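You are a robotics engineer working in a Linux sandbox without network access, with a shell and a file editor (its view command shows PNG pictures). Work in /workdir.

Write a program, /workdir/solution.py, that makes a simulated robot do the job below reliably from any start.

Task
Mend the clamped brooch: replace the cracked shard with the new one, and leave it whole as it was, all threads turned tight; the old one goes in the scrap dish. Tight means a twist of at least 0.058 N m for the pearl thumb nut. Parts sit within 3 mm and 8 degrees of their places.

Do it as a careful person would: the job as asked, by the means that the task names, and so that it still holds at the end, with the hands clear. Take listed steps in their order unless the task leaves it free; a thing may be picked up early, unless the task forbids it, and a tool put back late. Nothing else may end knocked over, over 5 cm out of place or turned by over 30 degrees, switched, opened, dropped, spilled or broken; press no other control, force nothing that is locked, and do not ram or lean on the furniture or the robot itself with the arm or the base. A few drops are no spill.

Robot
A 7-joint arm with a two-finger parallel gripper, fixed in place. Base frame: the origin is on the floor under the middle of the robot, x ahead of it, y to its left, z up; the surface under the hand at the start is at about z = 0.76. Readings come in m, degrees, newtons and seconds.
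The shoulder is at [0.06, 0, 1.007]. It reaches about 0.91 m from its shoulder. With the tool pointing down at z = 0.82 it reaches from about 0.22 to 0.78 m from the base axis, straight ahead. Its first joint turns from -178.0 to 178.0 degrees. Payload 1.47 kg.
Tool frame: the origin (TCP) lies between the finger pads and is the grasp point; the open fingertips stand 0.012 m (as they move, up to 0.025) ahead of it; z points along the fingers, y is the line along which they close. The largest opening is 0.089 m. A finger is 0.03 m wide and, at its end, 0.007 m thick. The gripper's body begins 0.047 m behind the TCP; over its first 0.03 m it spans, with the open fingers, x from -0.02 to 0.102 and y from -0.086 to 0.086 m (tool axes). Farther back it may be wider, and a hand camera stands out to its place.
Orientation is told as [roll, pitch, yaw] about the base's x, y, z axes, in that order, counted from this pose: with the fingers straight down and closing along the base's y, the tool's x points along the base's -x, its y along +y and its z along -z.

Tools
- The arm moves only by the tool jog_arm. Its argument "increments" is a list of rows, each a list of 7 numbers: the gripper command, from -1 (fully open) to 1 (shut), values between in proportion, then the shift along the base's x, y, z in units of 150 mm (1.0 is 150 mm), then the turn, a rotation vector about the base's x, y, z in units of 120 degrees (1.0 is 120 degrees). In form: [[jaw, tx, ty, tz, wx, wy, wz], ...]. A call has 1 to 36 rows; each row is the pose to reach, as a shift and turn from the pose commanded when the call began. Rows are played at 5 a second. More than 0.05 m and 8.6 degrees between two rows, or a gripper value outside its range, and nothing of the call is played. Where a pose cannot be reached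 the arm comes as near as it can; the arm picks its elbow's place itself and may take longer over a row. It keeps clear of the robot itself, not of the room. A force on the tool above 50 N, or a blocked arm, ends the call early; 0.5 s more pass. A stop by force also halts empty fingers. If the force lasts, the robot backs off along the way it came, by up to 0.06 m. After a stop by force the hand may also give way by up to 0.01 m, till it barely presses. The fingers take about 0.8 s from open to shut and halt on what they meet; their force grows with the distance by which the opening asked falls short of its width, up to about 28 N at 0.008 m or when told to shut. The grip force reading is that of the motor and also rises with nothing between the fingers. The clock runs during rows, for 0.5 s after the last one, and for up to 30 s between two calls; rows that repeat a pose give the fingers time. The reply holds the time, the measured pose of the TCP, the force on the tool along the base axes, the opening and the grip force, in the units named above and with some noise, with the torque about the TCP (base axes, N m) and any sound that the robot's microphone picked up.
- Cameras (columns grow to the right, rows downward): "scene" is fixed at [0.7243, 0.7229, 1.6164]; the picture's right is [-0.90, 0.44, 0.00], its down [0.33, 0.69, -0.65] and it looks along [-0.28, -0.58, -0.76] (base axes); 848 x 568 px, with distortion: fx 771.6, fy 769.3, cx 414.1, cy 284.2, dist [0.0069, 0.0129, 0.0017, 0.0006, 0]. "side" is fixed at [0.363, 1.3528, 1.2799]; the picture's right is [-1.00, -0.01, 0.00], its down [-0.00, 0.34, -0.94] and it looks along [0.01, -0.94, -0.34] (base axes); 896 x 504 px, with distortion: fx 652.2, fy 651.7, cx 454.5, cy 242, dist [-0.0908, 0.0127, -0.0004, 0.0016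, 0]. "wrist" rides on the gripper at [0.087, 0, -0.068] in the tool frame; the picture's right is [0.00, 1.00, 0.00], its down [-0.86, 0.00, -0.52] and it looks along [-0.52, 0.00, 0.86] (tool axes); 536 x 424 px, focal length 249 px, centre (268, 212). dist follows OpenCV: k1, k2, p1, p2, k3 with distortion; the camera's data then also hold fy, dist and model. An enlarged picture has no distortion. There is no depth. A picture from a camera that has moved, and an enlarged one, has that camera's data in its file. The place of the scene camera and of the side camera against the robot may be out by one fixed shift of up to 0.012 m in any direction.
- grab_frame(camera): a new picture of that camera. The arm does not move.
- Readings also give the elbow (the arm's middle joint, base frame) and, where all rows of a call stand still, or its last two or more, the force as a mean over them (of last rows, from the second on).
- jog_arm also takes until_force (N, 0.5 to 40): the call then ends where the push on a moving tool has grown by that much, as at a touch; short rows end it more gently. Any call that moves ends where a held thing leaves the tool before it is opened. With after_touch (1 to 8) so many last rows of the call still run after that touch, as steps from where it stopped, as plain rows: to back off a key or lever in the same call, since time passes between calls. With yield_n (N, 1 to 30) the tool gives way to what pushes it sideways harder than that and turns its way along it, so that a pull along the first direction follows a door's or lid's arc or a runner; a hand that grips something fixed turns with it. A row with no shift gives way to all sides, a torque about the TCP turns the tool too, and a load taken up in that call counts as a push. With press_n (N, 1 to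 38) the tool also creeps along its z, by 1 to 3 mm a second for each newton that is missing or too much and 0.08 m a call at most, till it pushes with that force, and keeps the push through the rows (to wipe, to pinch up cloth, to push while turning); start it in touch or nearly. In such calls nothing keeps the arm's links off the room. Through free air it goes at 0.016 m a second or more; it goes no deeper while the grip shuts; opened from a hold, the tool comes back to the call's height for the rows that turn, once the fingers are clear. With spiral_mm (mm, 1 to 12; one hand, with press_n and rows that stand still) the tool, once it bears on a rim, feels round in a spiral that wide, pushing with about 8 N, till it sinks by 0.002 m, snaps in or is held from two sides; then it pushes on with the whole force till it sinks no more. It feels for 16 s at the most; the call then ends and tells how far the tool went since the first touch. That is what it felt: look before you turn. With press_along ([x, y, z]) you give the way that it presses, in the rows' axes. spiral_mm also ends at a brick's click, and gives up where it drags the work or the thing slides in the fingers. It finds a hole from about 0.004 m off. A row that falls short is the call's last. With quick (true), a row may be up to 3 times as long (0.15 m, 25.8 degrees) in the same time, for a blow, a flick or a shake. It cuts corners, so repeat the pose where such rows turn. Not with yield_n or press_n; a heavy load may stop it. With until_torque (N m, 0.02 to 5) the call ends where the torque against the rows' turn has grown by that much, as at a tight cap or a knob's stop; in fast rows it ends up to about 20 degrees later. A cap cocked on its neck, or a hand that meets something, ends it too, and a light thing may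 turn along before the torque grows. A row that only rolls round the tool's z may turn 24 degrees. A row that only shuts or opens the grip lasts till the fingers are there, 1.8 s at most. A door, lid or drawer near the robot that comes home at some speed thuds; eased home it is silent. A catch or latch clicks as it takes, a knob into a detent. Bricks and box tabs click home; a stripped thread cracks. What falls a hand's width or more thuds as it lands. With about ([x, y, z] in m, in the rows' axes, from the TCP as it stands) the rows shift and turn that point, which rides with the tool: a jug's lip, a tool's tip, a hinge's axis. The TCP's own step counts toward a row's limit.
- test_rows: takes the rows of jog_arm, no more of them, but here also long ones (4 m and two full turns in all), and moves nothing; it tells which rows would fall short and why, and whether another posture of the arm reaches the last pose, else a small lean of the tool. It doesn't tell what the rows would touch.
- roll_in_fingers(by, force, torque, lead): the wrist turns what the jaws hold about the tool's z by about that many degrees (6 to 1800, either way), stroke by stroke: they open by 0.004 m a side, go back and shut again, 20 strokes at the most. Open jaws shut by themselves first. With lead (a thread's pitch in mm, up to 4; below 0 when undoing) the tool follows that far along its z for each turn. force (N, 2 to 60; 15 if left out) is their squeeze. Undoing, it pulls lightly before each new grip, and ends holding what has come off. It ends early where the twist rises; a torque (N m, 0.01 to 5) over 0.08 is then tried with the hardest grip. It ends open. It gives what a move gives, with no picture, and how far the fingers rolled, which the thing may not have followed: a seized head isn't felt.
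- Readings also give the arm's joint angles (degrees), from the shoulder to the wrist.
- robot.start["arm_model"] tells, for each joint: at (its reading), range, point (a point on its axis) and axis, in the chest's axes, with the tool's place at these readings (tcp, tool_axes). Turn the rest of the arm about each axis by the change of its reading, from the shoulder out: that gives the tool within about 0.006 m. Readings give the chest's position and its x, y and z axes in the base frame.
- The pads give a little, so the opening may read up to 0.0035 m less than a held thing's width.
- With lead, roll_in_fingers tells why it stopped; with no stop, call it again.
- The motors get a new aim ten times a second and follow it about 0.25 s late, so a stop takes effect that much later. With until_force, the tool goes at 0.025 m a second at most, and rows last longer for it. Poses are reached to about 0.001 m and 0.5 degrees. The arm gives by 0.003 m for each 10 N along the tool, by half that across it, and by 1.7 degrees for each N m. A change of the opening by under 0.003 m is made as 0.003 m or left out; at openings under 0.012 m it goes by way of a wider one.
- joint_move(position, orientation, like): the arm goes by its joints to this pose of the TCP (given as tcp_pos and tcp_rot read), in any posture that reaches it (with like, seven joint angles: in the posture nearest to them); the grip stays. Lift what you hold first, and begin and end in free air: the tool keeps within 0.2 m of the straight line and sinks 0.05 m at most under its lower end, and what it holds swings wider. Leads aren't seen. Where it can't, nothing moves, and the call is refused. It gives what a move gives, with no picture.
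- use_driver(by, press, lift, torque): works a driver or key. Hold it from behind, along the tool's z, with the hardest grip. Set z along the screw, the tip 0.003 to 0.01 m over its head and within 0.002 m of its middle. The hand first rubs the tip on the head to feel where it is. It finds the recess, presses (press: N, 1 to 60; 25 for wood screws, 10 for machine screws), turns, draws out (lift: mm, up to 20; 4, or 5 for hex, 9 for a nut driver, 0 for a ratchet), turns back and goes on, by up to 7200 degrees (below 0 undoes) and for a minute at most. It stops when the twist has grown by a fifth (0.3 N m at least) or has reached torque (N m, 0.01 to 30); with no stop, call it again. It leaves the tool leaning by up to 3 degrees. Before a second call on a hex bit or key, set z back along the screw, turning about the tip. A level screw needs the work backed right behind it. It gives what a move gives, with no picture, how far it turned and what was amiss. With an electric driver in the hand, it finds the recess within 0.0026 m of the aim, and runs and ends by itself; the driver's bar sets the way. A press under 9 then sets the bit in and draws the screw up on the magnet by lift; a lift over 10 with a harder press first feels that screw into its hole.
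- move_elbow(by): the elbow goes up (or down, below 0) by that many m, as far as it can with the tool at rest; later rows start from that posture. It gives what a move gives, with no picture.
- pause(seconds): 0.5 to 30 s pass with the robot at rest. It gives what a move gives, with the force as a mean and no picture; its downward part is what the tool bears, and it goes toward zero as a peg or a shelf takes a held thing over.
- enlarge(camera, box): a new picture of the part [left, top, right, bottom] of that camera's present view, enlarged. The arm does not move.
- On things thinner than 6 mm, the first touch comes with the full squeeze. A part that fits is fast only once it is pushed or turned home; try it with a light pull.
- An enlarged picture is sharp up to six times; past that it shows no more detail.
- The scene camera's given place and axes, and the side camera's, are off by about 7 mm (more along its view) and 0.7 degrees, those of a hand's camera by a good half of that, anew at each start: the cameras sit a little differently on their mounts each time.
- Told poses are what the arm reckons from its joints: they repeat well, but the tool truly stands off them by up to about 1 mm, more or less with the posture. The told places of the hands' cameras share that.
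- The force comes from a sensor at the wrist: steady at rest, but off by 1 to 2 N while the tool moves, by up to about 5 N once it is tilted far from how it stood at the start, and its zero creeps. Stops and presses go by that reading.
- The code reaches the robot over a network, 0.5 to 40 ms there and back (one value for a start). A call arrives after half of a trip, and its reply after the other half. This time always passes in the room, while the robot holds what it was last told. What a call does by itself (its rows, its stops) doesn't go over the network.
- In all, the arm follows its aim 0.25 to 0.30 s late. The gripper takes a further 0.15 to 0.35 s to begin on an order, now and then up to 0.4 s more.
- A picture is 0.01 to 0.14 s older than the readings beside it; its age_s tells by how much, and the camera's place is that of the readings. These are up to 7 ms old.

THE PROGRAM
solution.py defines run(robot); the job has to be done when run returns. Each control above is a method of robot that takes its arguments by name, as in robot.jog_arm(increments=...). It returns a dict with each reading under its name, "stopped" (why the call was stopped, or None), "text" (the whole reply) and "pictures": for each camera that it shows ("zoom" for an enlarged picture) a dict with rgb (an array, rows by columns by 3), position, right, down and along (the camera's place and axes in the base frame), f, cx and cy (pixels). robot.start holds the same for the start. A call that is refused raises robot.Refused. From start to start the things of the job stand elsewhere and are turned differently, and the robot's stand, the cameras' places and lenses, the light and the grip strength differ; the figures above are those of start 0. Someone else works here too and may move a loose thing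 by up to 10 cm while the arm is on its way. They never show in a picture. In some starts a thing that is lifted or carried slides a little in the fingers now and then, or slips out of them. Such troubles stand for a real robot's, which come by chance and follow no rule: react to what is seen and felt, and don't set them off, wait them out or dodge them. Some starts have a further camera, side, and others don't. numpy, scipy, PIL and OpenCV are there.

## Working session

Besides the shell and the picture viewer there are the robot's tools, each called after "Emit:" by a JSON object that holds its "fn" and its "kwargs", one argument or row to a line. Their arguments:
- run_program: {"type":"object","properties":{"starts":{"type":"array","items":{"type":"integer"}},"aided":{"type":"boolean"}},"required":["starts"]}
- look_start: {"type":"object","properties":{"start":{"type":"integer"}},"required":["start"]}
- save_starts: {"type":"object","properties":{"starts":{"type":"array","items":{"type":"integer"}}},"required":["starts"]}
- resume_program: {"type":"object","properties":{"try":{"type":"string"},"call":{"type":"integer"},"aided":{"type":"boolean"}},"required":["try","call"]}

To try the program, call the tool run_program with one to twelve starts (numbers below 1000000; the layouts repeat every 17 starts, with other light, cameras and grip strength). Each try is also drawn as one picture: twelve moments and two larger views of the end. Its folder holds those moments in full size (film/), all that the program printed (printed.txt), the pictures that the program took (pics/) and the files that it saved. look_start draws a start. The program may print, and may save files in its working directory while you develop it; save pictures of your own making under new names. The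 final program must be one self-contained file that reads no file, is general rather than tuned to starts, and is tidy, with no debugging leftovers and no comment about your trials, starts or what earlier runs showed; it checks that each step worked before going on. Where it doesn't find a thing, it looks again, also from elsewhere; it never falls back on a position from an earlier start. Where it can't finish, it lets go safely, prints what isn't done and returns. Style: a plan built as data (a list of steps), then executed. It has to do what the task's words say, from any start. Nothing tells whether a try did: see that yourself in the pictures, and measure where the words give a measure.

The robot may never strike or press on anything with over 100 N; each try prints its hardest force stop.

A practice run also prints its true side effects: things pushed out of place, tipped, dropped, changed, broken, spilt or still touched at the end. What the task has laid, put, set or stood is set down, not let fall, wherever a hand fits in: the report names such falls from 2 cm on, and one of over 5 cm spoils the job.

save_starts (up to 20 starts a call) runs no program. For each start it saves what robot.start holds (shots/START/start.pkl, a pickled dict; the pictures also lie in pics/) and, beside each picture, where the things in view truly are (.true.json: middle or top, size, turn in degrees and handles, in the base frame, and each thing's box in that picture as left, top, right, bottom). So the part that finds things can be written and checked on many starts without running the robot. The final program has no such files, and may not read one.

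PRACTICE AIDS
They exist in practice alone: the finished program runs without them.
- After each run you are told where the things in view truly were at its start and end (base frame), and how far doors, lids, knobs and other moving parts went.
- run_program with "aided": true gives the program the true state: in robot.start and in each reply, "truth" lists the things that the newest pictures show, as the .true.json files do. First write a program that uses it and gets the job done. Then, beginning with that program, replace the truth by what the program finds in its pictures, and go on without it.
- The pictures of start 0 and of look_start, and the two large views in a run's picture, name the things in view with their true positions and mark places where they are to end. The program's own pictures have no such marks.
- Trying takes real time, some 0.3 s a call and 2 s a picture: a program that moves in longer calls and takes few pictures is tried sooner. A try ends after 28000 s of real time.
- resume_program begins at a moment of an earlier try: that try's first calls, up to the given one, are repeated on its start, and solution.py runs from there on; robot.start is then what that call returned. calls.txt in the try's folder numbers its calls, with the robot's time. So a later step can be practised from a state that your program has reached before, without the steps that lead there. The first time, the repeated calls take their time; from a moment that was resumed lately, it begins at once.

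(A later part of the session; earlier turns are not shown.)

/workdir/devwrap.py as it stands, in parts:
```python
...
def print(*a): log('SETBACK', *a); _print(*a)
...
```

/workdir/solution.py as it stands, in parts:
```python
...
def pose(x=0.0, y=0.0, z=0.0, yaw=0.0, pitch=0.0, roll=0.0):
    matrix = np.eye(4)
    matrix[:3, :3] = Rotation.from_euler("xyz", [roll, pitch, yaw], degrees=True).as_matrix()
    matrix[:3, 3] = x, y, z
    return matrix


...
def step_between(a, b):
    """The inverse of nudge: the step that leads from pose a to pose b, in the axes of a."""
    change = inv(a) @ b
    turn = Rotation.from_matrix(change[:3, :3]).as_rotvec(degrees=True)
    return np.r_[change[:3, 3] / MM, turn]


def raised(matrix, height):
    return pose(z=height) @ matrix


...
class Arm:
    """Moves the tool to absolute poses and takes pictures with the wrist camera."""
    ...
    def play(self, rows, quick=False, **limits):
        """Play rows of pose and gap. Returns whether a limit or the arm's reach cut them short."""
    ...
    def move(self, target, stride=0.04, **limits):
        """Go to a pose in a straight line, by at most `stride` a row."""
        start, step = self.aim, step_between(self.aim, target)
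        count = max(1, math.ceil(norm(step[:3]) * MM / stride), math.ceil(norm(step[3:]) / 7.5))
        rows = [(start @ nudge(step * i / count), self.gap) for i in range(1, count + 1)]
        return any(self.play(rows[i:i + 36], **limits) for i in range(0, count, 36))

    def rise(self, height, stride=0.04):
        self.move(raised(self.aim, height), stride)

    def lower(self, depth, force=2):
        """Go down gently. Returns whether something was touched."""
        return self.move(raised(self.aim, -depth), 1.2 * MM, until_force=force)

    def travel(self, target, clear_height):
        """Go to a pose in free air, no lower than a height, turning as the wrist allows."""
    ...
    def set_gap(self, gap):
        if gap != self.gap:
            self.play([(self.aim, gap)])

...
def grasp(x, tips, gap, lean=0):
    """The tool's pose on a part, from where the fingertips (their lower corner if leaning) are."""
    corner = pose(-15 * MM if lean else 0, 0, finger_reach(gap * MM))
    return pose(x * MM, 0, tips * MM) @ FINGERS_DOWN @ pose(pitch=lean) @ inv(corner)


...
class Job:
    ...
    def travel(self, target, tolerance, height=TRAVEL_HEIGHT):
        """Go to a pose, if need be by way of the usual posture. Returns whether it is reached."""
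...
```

Emit:
{"fn": "run_program", "kwargs": {
  "starts": [600,601,602,603,604,605,606,607,608,609,610,611]
}}

```text
start 600: the program ran to its end; ended at 768 s after 353 calls; force stops 0; side effects: none; picture: runs/044_start600/film.png
truly, at the start (base frame, m): new shard middle [0.432, 0.389, 0.774], turned -83.0 degrees; jewelled spoon middle [0.55, 0.385, 0.798], turned -90.0 degrees; leaf spray middle [0.55, 0.413, 0.806], turned -90.0 degrees; pearl thumb nut middle [0.55, 0.433, 0.811], turned -90.0 degrees; pearl thumb nut middle [0.55, 0.393, 0.811], turned -90.0 degrees; cracked shard middle [0.55, 0.413, 0.793], turned -90.0 degrees; scrap dish top [0.461, 0.537, 0.764], turned -8.0 degrees; wood blank middle [0.65, 0.15, 0.763], turned -87.0 degrees; shard rest middle [0.432, 0.389, 0.765], turned -87.0 degrees; wood blank middle [0.65, 0.26, 0.763], turned -94.0 degrees
truly, at the end (base frame, m): new shard middle [0.551, 0.413, 0.793], turned -90.0 degrees; jewelled spoon middle [0.55, 0.386, 0.798], turned -90.0 degrees; leaf spray middle [0.55, 0.413, 0.806], turned -90.0 degrees; pearl thumb nut middle [0.55, 0.433, 0.811], turned -43.0 degrees; pearl thumb nut middle [0.55, 0.393, 0.811], turned -38.0 degrees; cracked shard middle [0.461, 0.538, 0.767], turned -9.0 degrees; scrap dish top [0.461, 0.537, 0.764], turned -8.0 degrees; shard rest middle [0.432, 0.389, 0.765], turned -87.0 degrees; scrap dish middle [0.461, 0.537, 0.768], turned -8.0 degrees; polishing cloth middle [0.71, 0.49, 0.761], its own corners [[0.632, 0.553, 0.761], [0.646, 0.415, 0.761], [0.784, 0.431, 0.761], [0.768, 0.568, 0.761]], 96% lying open; wood blank middle [0.65, 0.26, 0.763], turned -94.0 degrees; wood blank middle [0.65, 0.15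, 0.763], turned -87.0 degrees; pliers middle [0.848, 0.468, 0.768], turned -85.0 degrees; sponge middle [0.75, 0.17, 0.776]; glue brush middle [0.835, 0.23, 0.765], turned -82.0 degrees; dial middle [0.95, 0.52, 0.808], turned to 0.0 degrees (shut 0.0, open 355.0)
truly, parts that move: dial turns from 0 (shut) to 355 (open) degrees: 0 at the start, 0 to 0 on the way, 0 at the end; cement box flap turns from 0 (shut) to 150 (open) degrees: -0 at the start, -0 to -0 on the way, -0 at the end
The brooch is mended.

start 601: the program ran to its end; ended at 796 s after 358 calls; force stops 0; side effects: none; picture: runs/044_start601/film.png
truly, at the start (base frame, m): new shard middle [0.336, 0.413, 0.774], turned -87.0 degrees; jewelled spoon middle [0.45, 0.435, 0.798], turned -90.0 degrees; leaf spray middle [0.45, 0.463, 0.806], turned -90.0 degrees; pearl thumb nut middle [0.45, 0.483, 0.811], turned -90.0 degrees; pearl thumb nut middle [0.45, 0.443, 0.811], turned -90.0 degrees; cracked shard middle [0.45, 0.463, 0.793], turned -90.0 degrees; scrap dish top [0.323, 0.574, 0.764], turned -85.0 degrees; shard rest middle [0.336, 0.413, 0.765], turned -91.0 degrees; scrap dish middle [0.323, 0.574, 0.768], turned -85.0 degrees
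truly, at the end (base frame, m): new shard middle [0.451, 0.463, 0.793], turned -90.0 degrees; jewelled spoon middle [0.45, 0.436, 0.798], turned -91.0 degrees; leaf spray middle [0.451, 0.463, 0.806], turned -90.0 degrees; pearl thumb nut middle [0.45, 0.483, 0.811], turned -36.0 degrees; pearl thumb nut middle [0.45, 0.443, 0.811], turned -32.0 degrees; cracked shard middle [0.324, 0.574, 0.767], turned -86.0 degrees; scrap dish top [0.323, 0.574, 0.764], turned -85.0 degrees; shard rest middle [0.336, 0.414, 0.765], turned -91.0 degrees; scrap dish middle [0.323, 0.574, 0.768], turned -85.0 degrees; polishing cloth middle [0.61, 0.54, 0.761], its own corners [[0.532, 0.603, 0.761], [0.546, 0.465, 0.761], [0.684, 0.481, 0.761], [0.668, 0.618, 0.761]], 96% lying open; wood blank middle [0.55, 0.31, 0.763], turned -94.0 degrees; wood blank middle [0.55, 0.2, 0.763], turned -87.0 degrees; pliers middle [0.747, 0.518, 0.768], turned -85.0 degrees; sponge middle [0.65, 0.22, 0.776]; glue brush middle [0.735, 0.28, 0.765], turned -82.0 degrees; dial middle [0.85, 0.57, 0.808], turned to 0.0 degrees (shut 0.0, open 355.0)
truly, parts that move: dial turns from 0 (shut) to 355 (open) degrees: 0 at the start, 0 to 0 on the way, 0 at the end; cement box flap turns from 0 (shut) to 150 (open) degrees: -0 at the start, -0 to -0 on the way, -0 at the end
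The brooch is mended.

start 602: the program ran to its end; ended at 774 s after 354 calls; force stops 0; side effects: none; picture: runs/044_start602/film.png
truly, at the start (base frame, m): new shard middle [0.361, 0.491, 0.774], turned -92.0 degrees; jewelled spoon middle [0.45, 0.485, 0.798], turned -90.0 degrees; leaf spray middle [0.45, 0.513, 0.806], turned -90.0 degrees; pearl thumb nut middle [0.45, 0.533, 0.811], turned -90.0 degrees; pearl thumb nut middle [0.45, 0.493, 0.811], turned -90.0 degrees; cracked shard middle [0.45, 0.513, 0.793], turned -90.0 degrees; scrap dish top [0.334, 0.621, 0.764], turned -91.0 degrees
truly, at the end (base frame, m): new shard middle [0.45, 0.512, 0.793], turned -90.0 degrees; jewelled spoon middle [0.451, 0.485, 0.798], turned -90.0 degrees; leaf spray middle [0.45, 0.513, 0.806], turned -91.0 degrees; pearl thumb nut middle [0.45, 0.533, 0.811], turned -32.0 degrees; pearl thumb nut middle [0.45, 0.493, 0.811], turned -37.0 degrees; cracked shard middle [0.334, 0.621, 0.767], turned -93.0 degrees; scrap dish top [0.334, 0.621, 0.764], turned -91.0 degrees; shard rest middle [0.361, 0.491, 0.765], turned -96.0 degrees; scrap dish middle [0.334, 0.621, 0.768], turned -91.0 degrees; polishing cloth middle [0.61, 0.59, 0.761], its own corners [[0.532, 0.653, 0.761], [0.546, 0.515, 0.761], [0.684, 0.531, 0.761], [0.668, 0.668, 0.761]], 96% lying open; wood blank middle [0.55, 0.36, 0.763], turned -94.0 degrees; wood blank middle [0.55, 0.25, 0.763], turned -87.0 degrees; pliers middle [0.748, 0.568, 0.768], turned -85.0 degrees; sponge middle [0.65, 0.27, 0.776]; glue brush middle [0.735, 0.33, 0.765], turned -82.0 degrees; dial middle [0.85, 0.62, 0.808], turned to 0.0 degrees (shut 0.0, open 355.0)
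truly, parts that move: dial turns from 0 (shut) to 355 (open) degrees: 0 at the start, 0 to 0 on the way, 0 at the end; cement box flap turns from 0 (shut) to 150 (open) degrees: -0 at the start, -0 to -0 on the way, -0 at the end
The brooch is mended.

start 603: the program ran to its end; ended at 932 s after 447 calls; force stops 0; side effects: none; picture: runs/044_start603/film.png
truly, at the start (base frame, m): new shard middle [0.363, 0.296, 0.774], turned -71.0 degrees; jewelled spoon middle [0.45, 0.385, 0.798], turned -90.0 degrees; leaf spray middle [0.45, 0.413, 0.806], turned -90.0 degrees; pearl thumb nut middle [0.45, 0.433, 0.811], turned -90.0 degrees; pearl thumb nut middle [0.45, 0.393, 0.811], turned -90.0 degrees; cracked shard middle [0.45, 0.413, 0.793], turned -90.0 degrees; scrap dish top [0.338, 0.494, 0.764], turned -87.0 degrees; shard rest middle [0.363, 0.296, 0.765], turned -75.0 degrees; scrap dish middle [0.338, 0.494, 0.768], turned -87.0 degrees
truly, at the end (base frame, m): new shard middle [0.45, 0.412, 0.793], turned -90.0 degrees; jewelled spoon middle [0.45, 0.385, 0.798], turned -90.0 degrees; leaf spray middle [0.45, 0.412, 0.806], turned -90.0 degrees; pearl thumb nut middle [0.45, 0.433, 0.811], turned -19.0 degrees; pearl thumb nut middle [0.45, 0.393, 0.811], turned -38.0 degrees; cracked shard middle [0.337, 0.495, 0.767], turned -88.0 degrees; scrap dish top [0.337, 0.494, 0.764], turned -87.0 degrees; scrap dish middle [0.337, 0.494, 0.768], turned -87.0 degrees; shard rest middle [0.364, 0.296, 0.765], turned -75.0 degrees; polishing cloth middle [0.61, 0.49, 0.761], its own corners [[0.532, 0.553, 0.761], [0.546, 0.415, 0.761], [0.684, 0.431, 0.761], [0.668, 0.568, 0.761]], 96% lying open; wood blank middle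 [0.55, 0.26, 0.763], turned -94.0 degrees; wood blank middle [0.55, 0.15, 0.763], turned -87.0 degrees; pliers middle [0.748, 0.468, 0.768], turned -85.0 degrees; sponge middle [0.65, 0.17, 0.776]; glue brush middle [0.735, 0.23, 0.765], turned -82.0 degrees; dial middle [0.85, 0.52, 0.808], turned to 0.0 degrees (shut 0.0, open 355.0)
truly, parts that move: dial turns from 0 (shut) to 355 (open) degrees: 0 at the start, 0 to 0 on the way, 0 at the end; cement box flap turns from 0 (shut) to 150 (open) degrees: -0 at the start, -0 to -0 on the way, -0 at the end
mount new shard: the new shard slid in the fingers
mount new shard: the new shard slid in the fingers
mount new shard: stopped in row 6: the held thing left the tool; the commanded pose is now the measured one
The brooch is mended.

start 604: the program ran to its end; ended at 772 s after 354 calls; force stops 0; side effects: none; picture: runs/044_start604/film.png
truly, at the start (base frame, m): new shard middle [0.37, 0.419, 0.774], turned -70.0 degrees; jewelled spoon middle [0.5, 0.485, 0.798], turned -90.0 degrees; leaf spray middle [0.5, 0.513, 0.806], turned -90.0 degrees; pearl thumb nut middle [0.5, 0.533, 0.811], turned -90.0 degrees; pearl thumb nut middle [0.5, 0.493, 0.811], turned -90.0 degrees; cracked shard middle [0.5, 0.513, 0.793], turned -90.0 degrees; scrap dish top [0.368, 0.617, 0.764], turned -91.0 degrees; shard rest middle [0.37, 0.419, 0.765], turned -74.0 degrees; wood blank middle [0.6, 0.36, 0.763], turned -94.0 degrees; wood blank middle [0.6, 0.25, 0.763], turned -87.0 degrees; scrap dish middle [0.368, 0.617, 0.768], turned -91.0 degrees; sponge middle [0.7, 0.27, 0.776]
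truly, at the end (base frame, m): new shard middle [0.501, 0.513, 0.793], turned -90.0 degrees; jewelled spoon middle [0.5, 0.486, 0.798], turned -91.0 degrees; leaf spray middle [0.5, 0.513, 0.806], turned -90.0 degrees; pearl thumb nut middle [0.5, 0.533, 0.811], turned -25.0 degrees; pearl thumb nut middle [0.5, 0.493, 0.811], turned -34.0 degrees; cracked shard middle [0.367, 0.619, 0.767], turned -92.0 degrees; scrap dish top [0.368, 0.617, 0.764], turned -91.0 degrees; shard rest middle [0.37, 0.419, 0.765], turned -74.0 degrees; scrap dish middle [0.368, 0.617, 0.768], turned -91.0 degrees; polishing cloth middle [0.66, 0.59, 0.761], its own corners [[0.582, 0.653, 0.761], [0.596, 0.515, 0.761], [0.734, 0.531, 0.761], [0.718, 0.668, 0.761]], 96% lying open; wood blank middle [0.6, 0.36, 0.763], turned -94.0 degrees; wood blank middle [0.6, 0.25, 0.763], turned -87.0 degrees; pliers middle [0.798, 0.568, 0.768], turned -85.0 degrees; sponge middle [0.7, 0.27, 0.776]; glue brush middle [0.785, 0.33, 0.765], turned -82.0 degrees; dial middle [0.9, 0.62, 0.808], turned to 0.0 degrees (shut 0.0, open 355.0)
truly, parts that move: dial turns from 0 (shut) to 355 (open) degrees: 0 at the start, 0 to 0 on the way, 0 at the end; cement box flap turns from 0 (shut) to 150 (open) degrees: -0 at the start, -0 to -0 on the way, -0 at the end
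The brooch is mended.

start 605: the program ran to its end; ended at 770 s after 354 calls; force stops 0; side effects: none; picture: runs/044_start605/film.png
truly, at the start (base frame, m): new shard middle [0.293, 0.34, 0.774], turned -97.0 degrees; jewelled spoon middle [0.4, 0.385, 0.798], turned -90.0 degrees; leaf spray middle [0.4, 0.413, 0.806], turned -90.0 degrees; pearl thumb nut middle [0.4, 0.433, 0.811], turned -90.0 degrees; pearl thumb nut middle [0.4, 0.393, 0.811], turned -90.0 degrees; cracked shard middle [0.4, 0.413, 0.793], turned -90.0 degrees; scrap dish top [0.314, 0.51, 0.764], turned -89.0 degrees; shard rest middle [0.293, 0.34, 0.765], turned -101.0 degrees; wood blank middle [0.5, 0.26, 0.763], turned -94.0 degrees; scrap dish middle [0.314, 0.51, 0.768], turned -89.0 degrees; polishing cloth middle [0.56, 0.49, 0.761], its own corners [[0.482, 0.553, 0.761], [0.496, 0.415, 0.761], [0.634, 0.431, 0.761], [0.618, 0.568, 0.761]], 96% lying open; wood blank middle [0.5, 0.15, 0.763], turned -87.0 degrees; sponge middle [0.6, 0.17, 0.776]; pliers middle [0.698, 0.468, 0.768], turned -85.0 degrees; glue brush middle [0.685, 0.23, 0.765], turned -82.0 degrees
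truly, at the end (base frame, m): new shard middle [0.401, 0.412, 0.793], turned -90.0 degrees; jewelled spoon middle [0.401, 0.385, 0.798], turned -90.0 degrees; leaf spray middle [0.4, 0.413, 0.806], turned -90.0 degrees; pearl thumb nut middle [0.4, 0.433, 0.811], turned -36.0 degrees; pearl thumb nut middle [0.4, 0.393, 0.811], turned -43.0 degrees; cracked shard middle [0.314, 0.511, 0.767], turned -90.0 degrees; scrap dish top [0.314, 0.51, 0.764], turned -89.0 degrees; shard rest middle [0.293, 0.34, 0.765], turned -101.0 degrees; scrap dish middle [0.314, 0.51, 0.768], turned -89.0 degrees; polishing cloth middle [0.56, 0.49, 0.761], its own corners [[0.482, 0.553, 0.761], [0.496, 0.415, 0.761], [0.634, 0.431, 0.761], [0.618, 0.568, 0.761]], 96% lying open; wood blank middle [0.5, 0.26, 0.763], turned -94.0 degrees; wood blank middle [0.5, 0.15, 0.763], turned -87.0 degrees; pliers middle [0.698, 0.468, 0.768], turned -85.0 degrees; sponge middle [0.6, 0.17, 0.776]; glue brush middle [0.685, 0.23, 0.765], turned -82.0 degrees; dial middle [0.8, 0.52, 0.808], turned to 0.0 degrees (shut 0.0, open 355.0)
truly, parts that move: dial turns from 0 (shut) to 355 (open) degrees: 0 at the start, 0 to 0 on the way, 0 at the end; cement box flap turns from 0 (shut) to 150 (open) degrees: -0 at the start, -0 to -0 on the way, -0 at the end
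The brooch is mended.

start 606: the program ran to its end; ended at 757 s after 352 calls; force stops 0; side effects: none; picture: runs/044_start606/film.png
truly, at the start (base frame, m): new shard middle [0.54, -0.02, 0.774], turned -131.0 degrees; jewelled spoon middle [0.626, -0.081, 0.798], turned -135.0 degrees; leaf spray middle [0.646, -0.061, 0.806], turned -135.0 degrees; pearl thumb nut middle [0.66, -0.047, 0.811], turned -135.0 degrees; pearl thumb nut middle [0.631, -0.076, 0.811], turned -135.0 degrees; cracked shard middle [0.646, -0.061, 0.793], turned -135.0 degrees; scrap dish top [0.646, 0.072, 0.764], turned -137.0 degrees; wood blank middle [0.53, -0.318, 0.763], turned -132.0 degrees; wood blank middle [0.608, -0.24, 0.763], turned -139.0 degrees; sponge middle [0.615, -0.375, 0.776]; shard rest middle [0.54, -0.02, 0.765], turned -135.0 degrees
truly, at the end (base frame, m): new shard middle [0.646, -0.061, 0.793], turned -135.0 degrees; jewelled spoon middle [0.626, -0.081, 0.798], turned -135.0 degrees; leaf spray middle [0.646, -0.062, 0.806], turned -135.0 degrees; pearl thumb nut middle [0.66, -0.047, 0.811], turned -57.0 degrees; pearl thumb nut middle [0.631, -0.076, 0.811], turned -79.0 degrees; cracked shard middle [0.646, 0.072, 0.767], turned -139.0 degrees; scrap dish top [0.646, 0.072, 0.764], turned -137.0 degrees; shard rest middle [0.54, -0.02, 0.765], turned -135.0 degrees; scrap dish middle [0.646, 0.072, 0.768], turned -137.0 degrees; polishing cloth middle [0.813, -0.12, 0.761], its own corners [[0.802, -0.02, 0.761], [0.715, -0.128, 0.761], [0.824, -0.214, 0.761], [0.91, -0.106, 0.761]], 96% lying open; wood blank middle [0.608, -0.24, 0.763], turned -139.0 degrees; wood blank middle [0.53, -0.318, 0.763], turned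 -132.0 degrees; pliers middle [0.895, -0.233, 0.768], turned -130.0 degrees; sponge middle [0.615, -0.375, 0.776]; glue brush middle [0.718, -0.392, 0.765], turned -127.0 degrees; dial middle [1.004, -0.269, 0.808], turned to 0.0 degrees (shut 0.0, open 355.0)
truly, parts that move: dial turns from 0 (shut) to 355 (open) degrees: 0 at the start, 0 to 0 on the way, 0 at the end; cement box flap turns from 0 (shut) to 150 (open) degrees: -0 at the start, -0 to -0 on the way, -0 at the end
The brooch is mended.

start 607: the program ran to its end; ended at 807 s after 379 calls; force stops 0; side effects: none; picture: runs/044_start607/film.png
truly, at the start (base frame, m): new shard middle [0.328, 0.431, 0.774], turned -101.0 degrees; jewelled spoon middle [0.45, 0.435, 0.798], turned -90.0 degrees; leaf spray middle [0.45, 0.463, 0.806], turned -90.0 degrees; pearl thumb nut middle [0.45, 0.483, 0.811], turned -90.0 degrees; pearl thumb nut middle [0.45, 0.443, 0.811], turned -90.0 degrees; cracked shard middle [0.45, 0.463, 0.793], turned -90.0 degrees; scrap dish top [0.319, 0.558, 0.764], turned -76.0 degrees; wood blank middle [0.55, 0.2, 0.763], turned -87.0 degrees; wood blank middle [0.55, 0.31, 0.763], turned -94.0 degrees; sponge middle [0.65, 0.22, 0.776]; shard rest middle [0.328, 0.431, 0.765], turned -105.0 degrees; glue brush middle [0.735, 0.28, 0.765], turned -82.0 degrees
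truly, at the end (base frame, m): new shard middle [0.45, 0.463, 0.793], turned -90.0 degrees; jewelled spoon middle [0.451, 0.436, 0.798], turned -90.0 degrees; leaf spray middle [0.45, 0.463, 0.806], turned -91.0 degrees; pearl thumb nut middle [0.45, 0.483, 0.811], turned -37.0 degrees; pearl thumb nut middle [0.45, 0.443, 0.811], turned -11.0 degrees; cracked shard middle [0.318, 0.558, 0.767], turned -78.0 degrees; scrap dish top [0.319, 0.558, 0.764], turned -76.0 degrees; shard rest middle [0.328, 0.431, 0.765], turned -105.0 degrees; scrap dish middle [0.319, 0.558, 0.768], turned -76.0 degrees; polishing cloth middle [0.61, 0.54, 0.761], its own corners [[0.532, 0.603, 0.761], [0.546, 0.465, 0.761], [0.684, 0.481, 0.761], [0.668, 0.618, 0.761]], 96% lying open; wood blank middle [0.55, 0.31, 0.763], turned -94.0 degrees; wood blank middle [0.55, 0.2, 0.763], turned -87.0 degrees; pliers middle [0.748, 0.518, 0.768], turned -85.0 degrees; sponge middle [0.65, 0.22, 0.776]; glue brush middle [0.735, 0.28, 0.765], turned -82.0 degrees; dial middle [0.85, 0.57, 0.808], turned to 0.0 degrees (shut 0.0, open 355.0)
truly, parts that move: dial turns from 0 (shut) to 355 (open) degrees: 0 at the start, 0 to 0 on the way, 0 at the end; cement box flap turns from 0 (shut) to 150 (open) degrees: -0 at the start, -0 to -0 on the way, -0 at the end
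mount leaf spray: the leaf spray slid in the fingers
The brooch is mended.

start 608: the program ran to its end; ended at 764 s after 361 calls; force stops 0; side effects: none; picture: runs/044_start608/film.png
truly, at the start (base frame, m): new shard middle [0.372, 0.333, 0.774], turned -78.0 degrees; jewelled spoon middle [0.45, 0.385, 0.798], turned -90.0 degrees; leaf spray middle [0.45, 0.413, 0.806], turned -90.0 degrees; pearl thumb nut middle [0.45, 0.433, 0.811], turned -90.0 degrees; pearl thumb nut middle [0.45, 0.393, 0.811], turned -90.0 degrees; cracked shard middle [0.45, 0.413, 0.793], turned -90.0 degrees; scrap dish top [0.338, 0.515, 0.764], turned -72.0 degrees; scrap dish middle [0.338, 0.515, 0.768], turned -72.0 degrees; shard rest middle [0.372, 0.333, 0.765], turned -82.0 degrees
truly, at the end (base frame, m): new shard middle [0.45, 0.413, 0.793], turned -90.0 degrees; jewelled spoon middle [0.451, 0.385, 0.798], turned -90.0 degrees; leaf spray middle [0.451, 0.413, 0.806], turned -90.0 degrees; pearl thumb nut middle [0.45, 0.433, 0.811], turned -46.0 degrees; pearl thumb nut middle [0.45, 0.393, 0.811], turned -37.0 degrees; cracked shard middle [0.335, 0.516, 0.767], turned -72.0 degrees; scrap dish top [0.336, 0.515, 0.764], turned -71.0 degrees; shard rest middle [0.372, 0.333, 0.765], turned -82.0 degrees; scrap dish middle [0.336, 0.515, 0.768], turned -71.0 degrees; polishing cloth middle [0.61, 0.49, 0.761], its own corners [[0.532, 0.553, 0.761], [0.546, 0.415, 0.761], [0.684, 0.431, 0.761], [0.668, 0.568, 0.761]], 96% lying open; wood blank middle [0.55, 0.26, 0.763], turned -94.0 degrees; wood blank middle [0.55, 0.15, 0.763], turned -87.0 degrees; pliers middle [0.748, 0.468, 0.768], turned -85.0 degrees; sponge middle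 [0.65, 0.17, 0.776]; glue brush middle [0.735, 0.23, 0.765], turned -82.0 degrees; dial middle [0.85, 0.52, 0.808], turned to 0.0 degrees (shut 0.0, open 355.0)
truly, parts that move: dial turns from 0 (shut) to 355 (open) degrees: 0 at the start, 0 to 0 on the way, 0 at the end; cement box flap turns from 0 (shut) to 150 (open) degrees: -0 at the start, -0 to -0 on the way, -0 at the end
The brooch is mended.

start 609: the program ran to its end; ended at 771 s after 357 calls; force stops 0; side effects: none; picture: runs/044_start609/film.png
truly, at the start (base frame, m): new shard middle [0.287, 0.445, 0.774], turned -70.0 degrees; jewelled spoon middle [0.4, 0.485, 0.798], turned -90.0 degrees; leaf spray middle [0.4, 0.513, 0.806], turned -90.0 degrees; pearl thumb nut middle [0.4, 0.533, 0.811], turned -90.0 degrees; pearl thumb nut middle [0.4, 0.493, 0.811], turned -90.0 degrees; cracked shard middle [0.4, 0.513, 0.793], turned -90.0 degrees; scrap dish top [0.304, 0.605, 0.764], turned -81.0 degrees; shard rest middle [0.287, 0.445, 0.765], turned -74.0 degrees; wood blank middle [0.5, 0.36, 0.763], turned -94.0 degrees; wood blank middle [0.5, 0.25, 0.763], turned -87.0 degrees; sponge middle [0.6, 0.27, 0.776]; scrap dish middle [0.304, 0.605, 0.768], turned -81.0 degrees; polishing cloth middle [0.56, 0.59, 0.761], its own corners [[0.482, 0.653, 0.761], [0.496, 0.515, 0.761], [0.634, 0.531, 0.761], [0.618, 0.668, 0.761]], 96% lying open
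truly, at the end (base frame, m): new shard middle [0.4, 0.513, 0.793], turned -90.0 degrees; jewelled spoon middle [0.401, 0.486, 0.798], turned -90.0 degrees; leaf spray middle [0.4, 0.513, 0.806], turned -90.0 degrees; pearl thumb nut middle [0.4, 0.533, 0.811], turned -36.0 degrees; pearl thumb nut middle [0.4, 0.493, 0.811], turned -32.0 degrees; cracked shard middle [0.304, 0.605, 0.767], turned -81.0 degrees; scrap dish top [0.304, 0.605, 0.764], turned -81.0 degrees; shard rest middle [0.287, 0.445, 0.765], turned -74.0 degrees; scrap dish middle [0.304, 0.605, 0.768], turned -81.0 degrees; polishing cloth middle [0.56, 0.59, 0.761], its own corners [[0.482, 0.653, 0.761], [0.496, 0.515, 0.761], [0.634, 0.531, 0.761], [0.618, 0.668, 0.761]], 96% lying open; wood blank middle [0.5, 0.36, 0.763], turned -94.0 degrees; wood blank middle [0.5, 0.25, 0.763], turned -87.0 degrees; pliers middle [0.698, 0.568, 0.768], turned -85.0 degrees; sponge middle [0.6, 0.27, 0.776]; glue brush middle [0.685, 0.33, 0.765], turned -82.0 degrees; dial middle [0.8, 0.62, 0.808], turned to 0.0 degrees (shut 0.0, open 355.0)
truly, parts that move: dial turns from 0 (shut) to 355 (open) degrees: 0 at the start, 0 to 0 on the way, 0 at the end; cement box flap turns from 0 (shut) to 150 (open) degrees: -0 at the start, -0 to -0 on the way, -0 at the end
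The brooch is mended.

start 610: the program ran to its end; ended at 803 s after 372 calls; force stops 0; side effects: none; picture: runs/044_start610/film.png
truly, at the start (base frame, m): new shard middle [0.414, 0.315, 0.774], turned -105.0 degrees; jewelled spoon middle [0.5, 0.385, 0.798], turned -90.0 degrees; leaf spray middle [0.5, 0.413, 0.806], turned -90.0 degrees; pearl thumb nut middle [0.5, 0.433, 0.811], turned -90.0 degrees; pearl thumb nut middle [0.5, 0.393, 0.811], turned -90.0 degrees; cracked shard middle [0.5, 0.413, 0.793], turned -90.0 degrees; scrap dish top [0.402, 0.509, 0.764], turned -82.0 degrees; scrap dish middle [0.402, 0.509, 0.768], turned -82.0 degrees; shard rest middle [0.414, 0.315, 0.765], turned -109.0 degrees
truly, at the end (base frame, m): new shard middle [0.5, 0.413, 0.793], turned -90.0 degrees; jewelled spoon middle [0.501, 0.385, 0.798], turned -90.0 degrees; leaf spray middle [0.501, 0.413, 0.806], turned -90.0 degrees; pearl thumb nut middle [0.5, 0.433, 0.811], turned -37.0 degrees; pearl thumb nut middle [0.5, 0.393, 0.811], turned -18.0 degrees; cracked shard middle [0.401, 0.509, 0.767], turned -82.0 degrees; scrap dish top [0.402, 0.509, 0.764], turned -82.0 degrees; shard rest middle [0.413, 0.315, 0.765], turned -109.0 degrees; scrap dish middle [0.402, 0.509, 0.768], turned -82.0 degrees; polishing cloth middle [0.66, 0.49, 0.761], its own corners [[0.582, 0.553, 0.761], [0.596, 0.415, 0.761], [0.734, 0.431, 0.761], [0.718, 0.568, 0.761]], 96% lying open; wood blank middle [0.6, 0.26, 0.763], turned -94.0 degrees; wood blank middle [0.6, 0.15, 0.763], turned -87.0 degrees; pliers middle [0.798, 0.468, 0.768], turned -85.0 degrees; sponge middle [0.7, 0.17, 0.776]; glue brush middle [0.785, 0.23, 0.765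], turned -82.0 degrees; dial middle [0.9, 0.52, 0.808], turned to 0.0 degrees (shut 0.0, open 355.0)
truly, parts that move: dial turns from 0 (shut) to 355 (open) degrees: 0 at the start, 0 to 0 on the way, 0 at the end; cement box flap turns from 0 (shut) to 150 (open) degrees: -0 at the start, -0 to -0 on the way, -0 at the end
The brooch is mended.

start 611: the program ran to its end; ended at 759 s after 352 calls; force stops 0; side effects: none; picture: runs/044_start611/film.png
truly, at the start (base frame, m): new shard middle [0.296, 0.478, 0.774], turned -83.0 degrees; jewelled spoon middle [0.4, 0.485, 0.798], turned -90.0 degrees; leaf spray middle [0.4, 0.513, 0.806], turned -90.0 degrees; pearl thumb nut middle [0.4, 0.533, 0.811], turned -90.0 degrees; pearl thumb nut middle [0.4, 0.493, 0.811], turned -90.0 degrees; cracked shard middle [0.4, 0.513, 0.793], turned -90.0 degrees; scrap dish top [0.309, 0.619, 0.764], turned -90.0 degrees
truly, at the end (base frame, m): new shard middle [0.401, 0.513, 0.793], turned -90.0 degrees; jewelled spoon middle [0.401, 0.486, 0.798], turned -90.0 degrees; leaf spray middle [0.401, 0.513, 0.806], turned -90.0 degrees; pearl thumb nut middle [0.4, 0.533, 0.811], turned -30.0 degrees; pearl thumb nut middle [0.4, 0.493, 0.811], turned -24.0 degrees; cracked shard middle [0.31, 0.62, 0.767], turned -90.0 degrees; scrap dish top [0.309, 0.619, 0.764], turned -90.0 degrees; shard rest middle [0.296, 0.478, 0.765], turned -87.0 degrees; scrap dish middle [0.309, 0.619, 0.768], turned -90.0 degrees; polishing cloth middle [0.56, 0.59, 0.761], its own corners [[0.482, 0.653, 0.761], [0.496, 0.515, 0.761], [0.634, 0.531, 0.761], [0.618, 0.668, 0.761]], 96% lying open; wood blank middle [0.5, 0.36, 0.763], turned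 -94.0 degrees; wood blank middle [0.5, 0.25, 0.763], turned -87.0 degrees; pliers middle [0.698, 0.568, 0.768], turned -85.0 degrees; sponge middle [0.6, 0.27, 0.776]; glue brush middle [0.685, 0.33, 0.765], turned -82.0 degrees; dial middle [0.8, 0.62, 0.808], turned to 0.0 degrees (shut 0.0, open 355.0)
truly, parts that move: dial turns from 0 (shut) to 355 (open) degrees: 0 at the start, 0 to 0 on the way, 0 at the end; cement box flap turns from 0 (shut) to 150 (open) degrees: -0 at the start, -0 to -0 on the way, -0 at the end
The brooch is mended.
```

View /workdir/runs/044_start603/film.png

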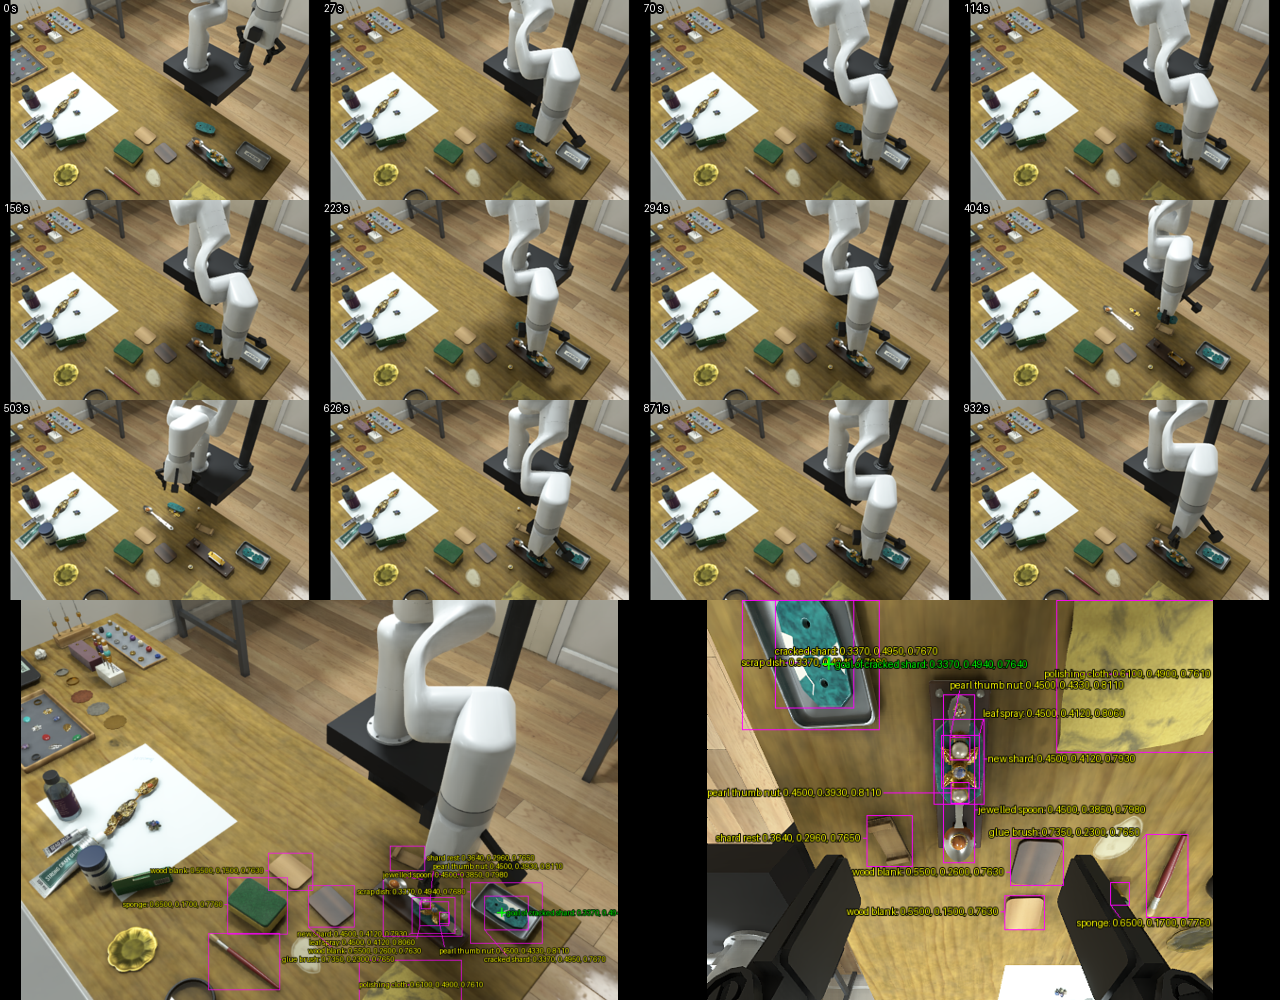

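```bash
cd /workdir; tail -4 runs/044_start600/calls.txt; ls runs/044_start600/film; ls runs/044_start600/pics | tail -3
```

```text
350 764.7 s enlarge
351 766.5 s pause
352 767.3 s jog_arm
353 768.1 s jog_arm
00_0s.png
01_27s.png
02_55s.png
03_111s.png
04_152s.png
05_191s.png
06_244s.png
07_315s.png
08_389s.png
09_512s.png
10_652s.png
11_768s.png
385_zoom.png
395_zoom.json
395_zoom.png
```

```bash
cd /workdir && cp final_044.py solution.py && cat >> solution.py <<'EOF'


def run(robot):
    first = robot.grab_frame(camera="wrist")
    class R:
        start = {**robot.start, **first}; Refused = robot.Refused
        def __getattr__(s, n): return getattr(robot, n)
    arm = Arm(R())
    def nuts(): return sorted([t for t in robot.grab_frame(camera="wrist")["truth"] if "nut" in t["name"] and "centre" in t], key=lambda t: t["centre"][1])
    for n in nuts():
        c = n["centre"]
        def yaw(): return min(nuts(), key=lambda t: abs(t["centre"][1] - c[1]))["yaw"]
        at = lambda a: pose(c[0], c[1], 0.803, 90 + a) @ grasp(0, 2.8, 15)
        arm.set_gap(0.0215); arm.travel(raised(at(13), 0.024), 0.86); arm.lower(0.024, 2.5)
        out = [yaw()]
        for limit in (0.058, 0.058, 0.07, 0.085, 0.1, 0.12, 0.14):
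            arm.move(at(13)); arm.set_gap(0); a = arm.tool
            hit = arm.play([(at(13 - 2 * i), 0) for i in range(1, 14)], until_torque=limit)
            ang = abs(step_between(a, arm.tool)[5]); tq = arm.reading["wrist_torque"][2]
            arm.set_gap(0.0215); out.append((limit, hit, round(ang, 1), tq, yaw()))
        print(c, *out); arm.rise(0.06)
EOF
python3 -m py_compile solution.py && echo ok
```

```text
ok
```

Emit:
{"fn": "resume_program", "kwargs": {
  "try": "044_start600",
  "call": 353,
  "aided": true
}}

```text
start 600: the program ran to its end; ended at 862 s after 83 calls; force stops 0; side effects: none; picture: runs/045_start600/film.png
truly, at the start (base frame, m): new shard middle [0.432, 0.389, 0.774], turned -83.0 degrees; jewelled spoon middle [0.55, 0.385, 0.798], turned -90.0 degrees; leaf spray middle [0.55, 0.413, 0.806], turned -90.0 degrees; pearl thumb nut middle [0.55, 0.433, 0.811], turned -90.0 degrees; pearl thumb nut middle [0.55, 0.393, 0.811], turned -90.0 degrees; cracked shard middle [0.55, 0.413, 0.793], turned -90.0 degrees; scrap dish top [0.461, 0.537, 0.764], turned -8.0 degrees; wood blank middle [0.65, 0.15, 0.763], turned -87.0 degrees; shard rest middle [0.432, 0.389, 0.765], turned -87.0 degrees; wood blank middle [0.65, 0.26, 0.763], turned -94.0 degrees
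truly, at the end (base frame, m): new shard middle [0.551, 0.413, 0.793], turned -90.0 degrees; jewelled spoon middle [0.55, 0.386, 0.798], turned -90.0 degrees; leaf spray middle [0.55, 0.413, 0.806], turned -90.0 degrees; pearl thumb nut middle [0.55, 0.433, 0.811], turned -48.0 degrees; pearl thumb nut middle [0.55, 0.393, 0.811], turned -43.0 degrees; cracked shard middle [0.461, 0.538, 0.767], turned -9.0 degrees; scrap dish top [0.461, 0.537, 0.764], turned -8.0 degrees; shard rest middle [0.432, 0.389, 0.765], turned -87.0 degrees; scrap dish middle [0.461, 0.537, 0.768], turned -8.0 degrees; polishing cloth middle [0.71, 0.49, 0.761], its own corners [[0.632, 0.553, 0.761], [0.646, 0.415, 0.761], [0.784, 0.431, 0.761], [0.768, 0.568, 0.761]], 96% lying open; wood blank middle [0.65, 0.26, 0.763], turned -94.0 degrees; pliers middle [0.848, 0.468, 0.768], turned -85.0 degrees; wood blank middle [0.65, 0.15, 0.763], turned -87.0 degrees; sponge middle [0.75, 0.17, 0.776]; glue brush middle [0.835, 0.23, 0.765], turned -82.0 degrees; dial middle [0.95, 0.52, 0.808], turned to 0.0 degrees (shut 0.0, open 355.0)
truly, parts that move: dial turns from 0 (shut) to 355 (open) degrees: 0 at the start, 0 to 0 on the way, 0 at the end; cement box flap turns from 0 (shut) to 150 (open) degrees: -0 at the start, -0 to -0 on the way, -0 at the end
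[0.55, 0.393, 0.811] -38.0 (0.058, True, np.float64(4.2), -0.04, -38.0) (0.058, True, np.float64(3.9), -0.04, -38.0) (0.07, True, np.float64(3.1), -0.07, -36.0) (0.085, True, np.float64(3.0), -0.04, -35.0) (0.1, True, np.float64(3.3), -0.05, -35.0) (0.12, True, np.float64(7.2), -0.09, -39.0) (0.14, True, np.float64(12.8), -0.04, -43.0)
[0.55, 0.433, 0.811] -43.0 (0.058, True, np.float64(3.0), -0.05, -41.0) (0.058, True, np.float64(6.6), -0.05, -40.0) (0.07, True, np.float64(5.7), -0.04, -39.0) (0.085, True, np.float64(5.7), -0.04, -39.0) (0.1, True, np.float64(7.8), 0.01, -40.0) (0.12, True, np.float64(14.7), -0.08, -46.0) (0.14, True, np.float64(18.5), -0.07, -48.0)
```

```bash
cd /workdir && cp solution.py measure_tight.py && cp final_044.py solution.py && md5sum solution.py
```

```text
ab405c529272d450f7cd47b07816fab5  solution.py
```

```bash
cd /workdir && md5sum solution.py final_044.py && python3 -c "import ast;ast.parse(open('solution.py').read());print('parses')" && wc -l solution.py && grep -nE "open\(|truth|pickle|imwrite|\.save\(" solution.py; echo done
```

```text
ab405c529272d450f7cd47b07816fab5  solution.py
ab405c529272d450f7cd47b07816fab5  final_044.py
parses
1448 solution.py
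done
```

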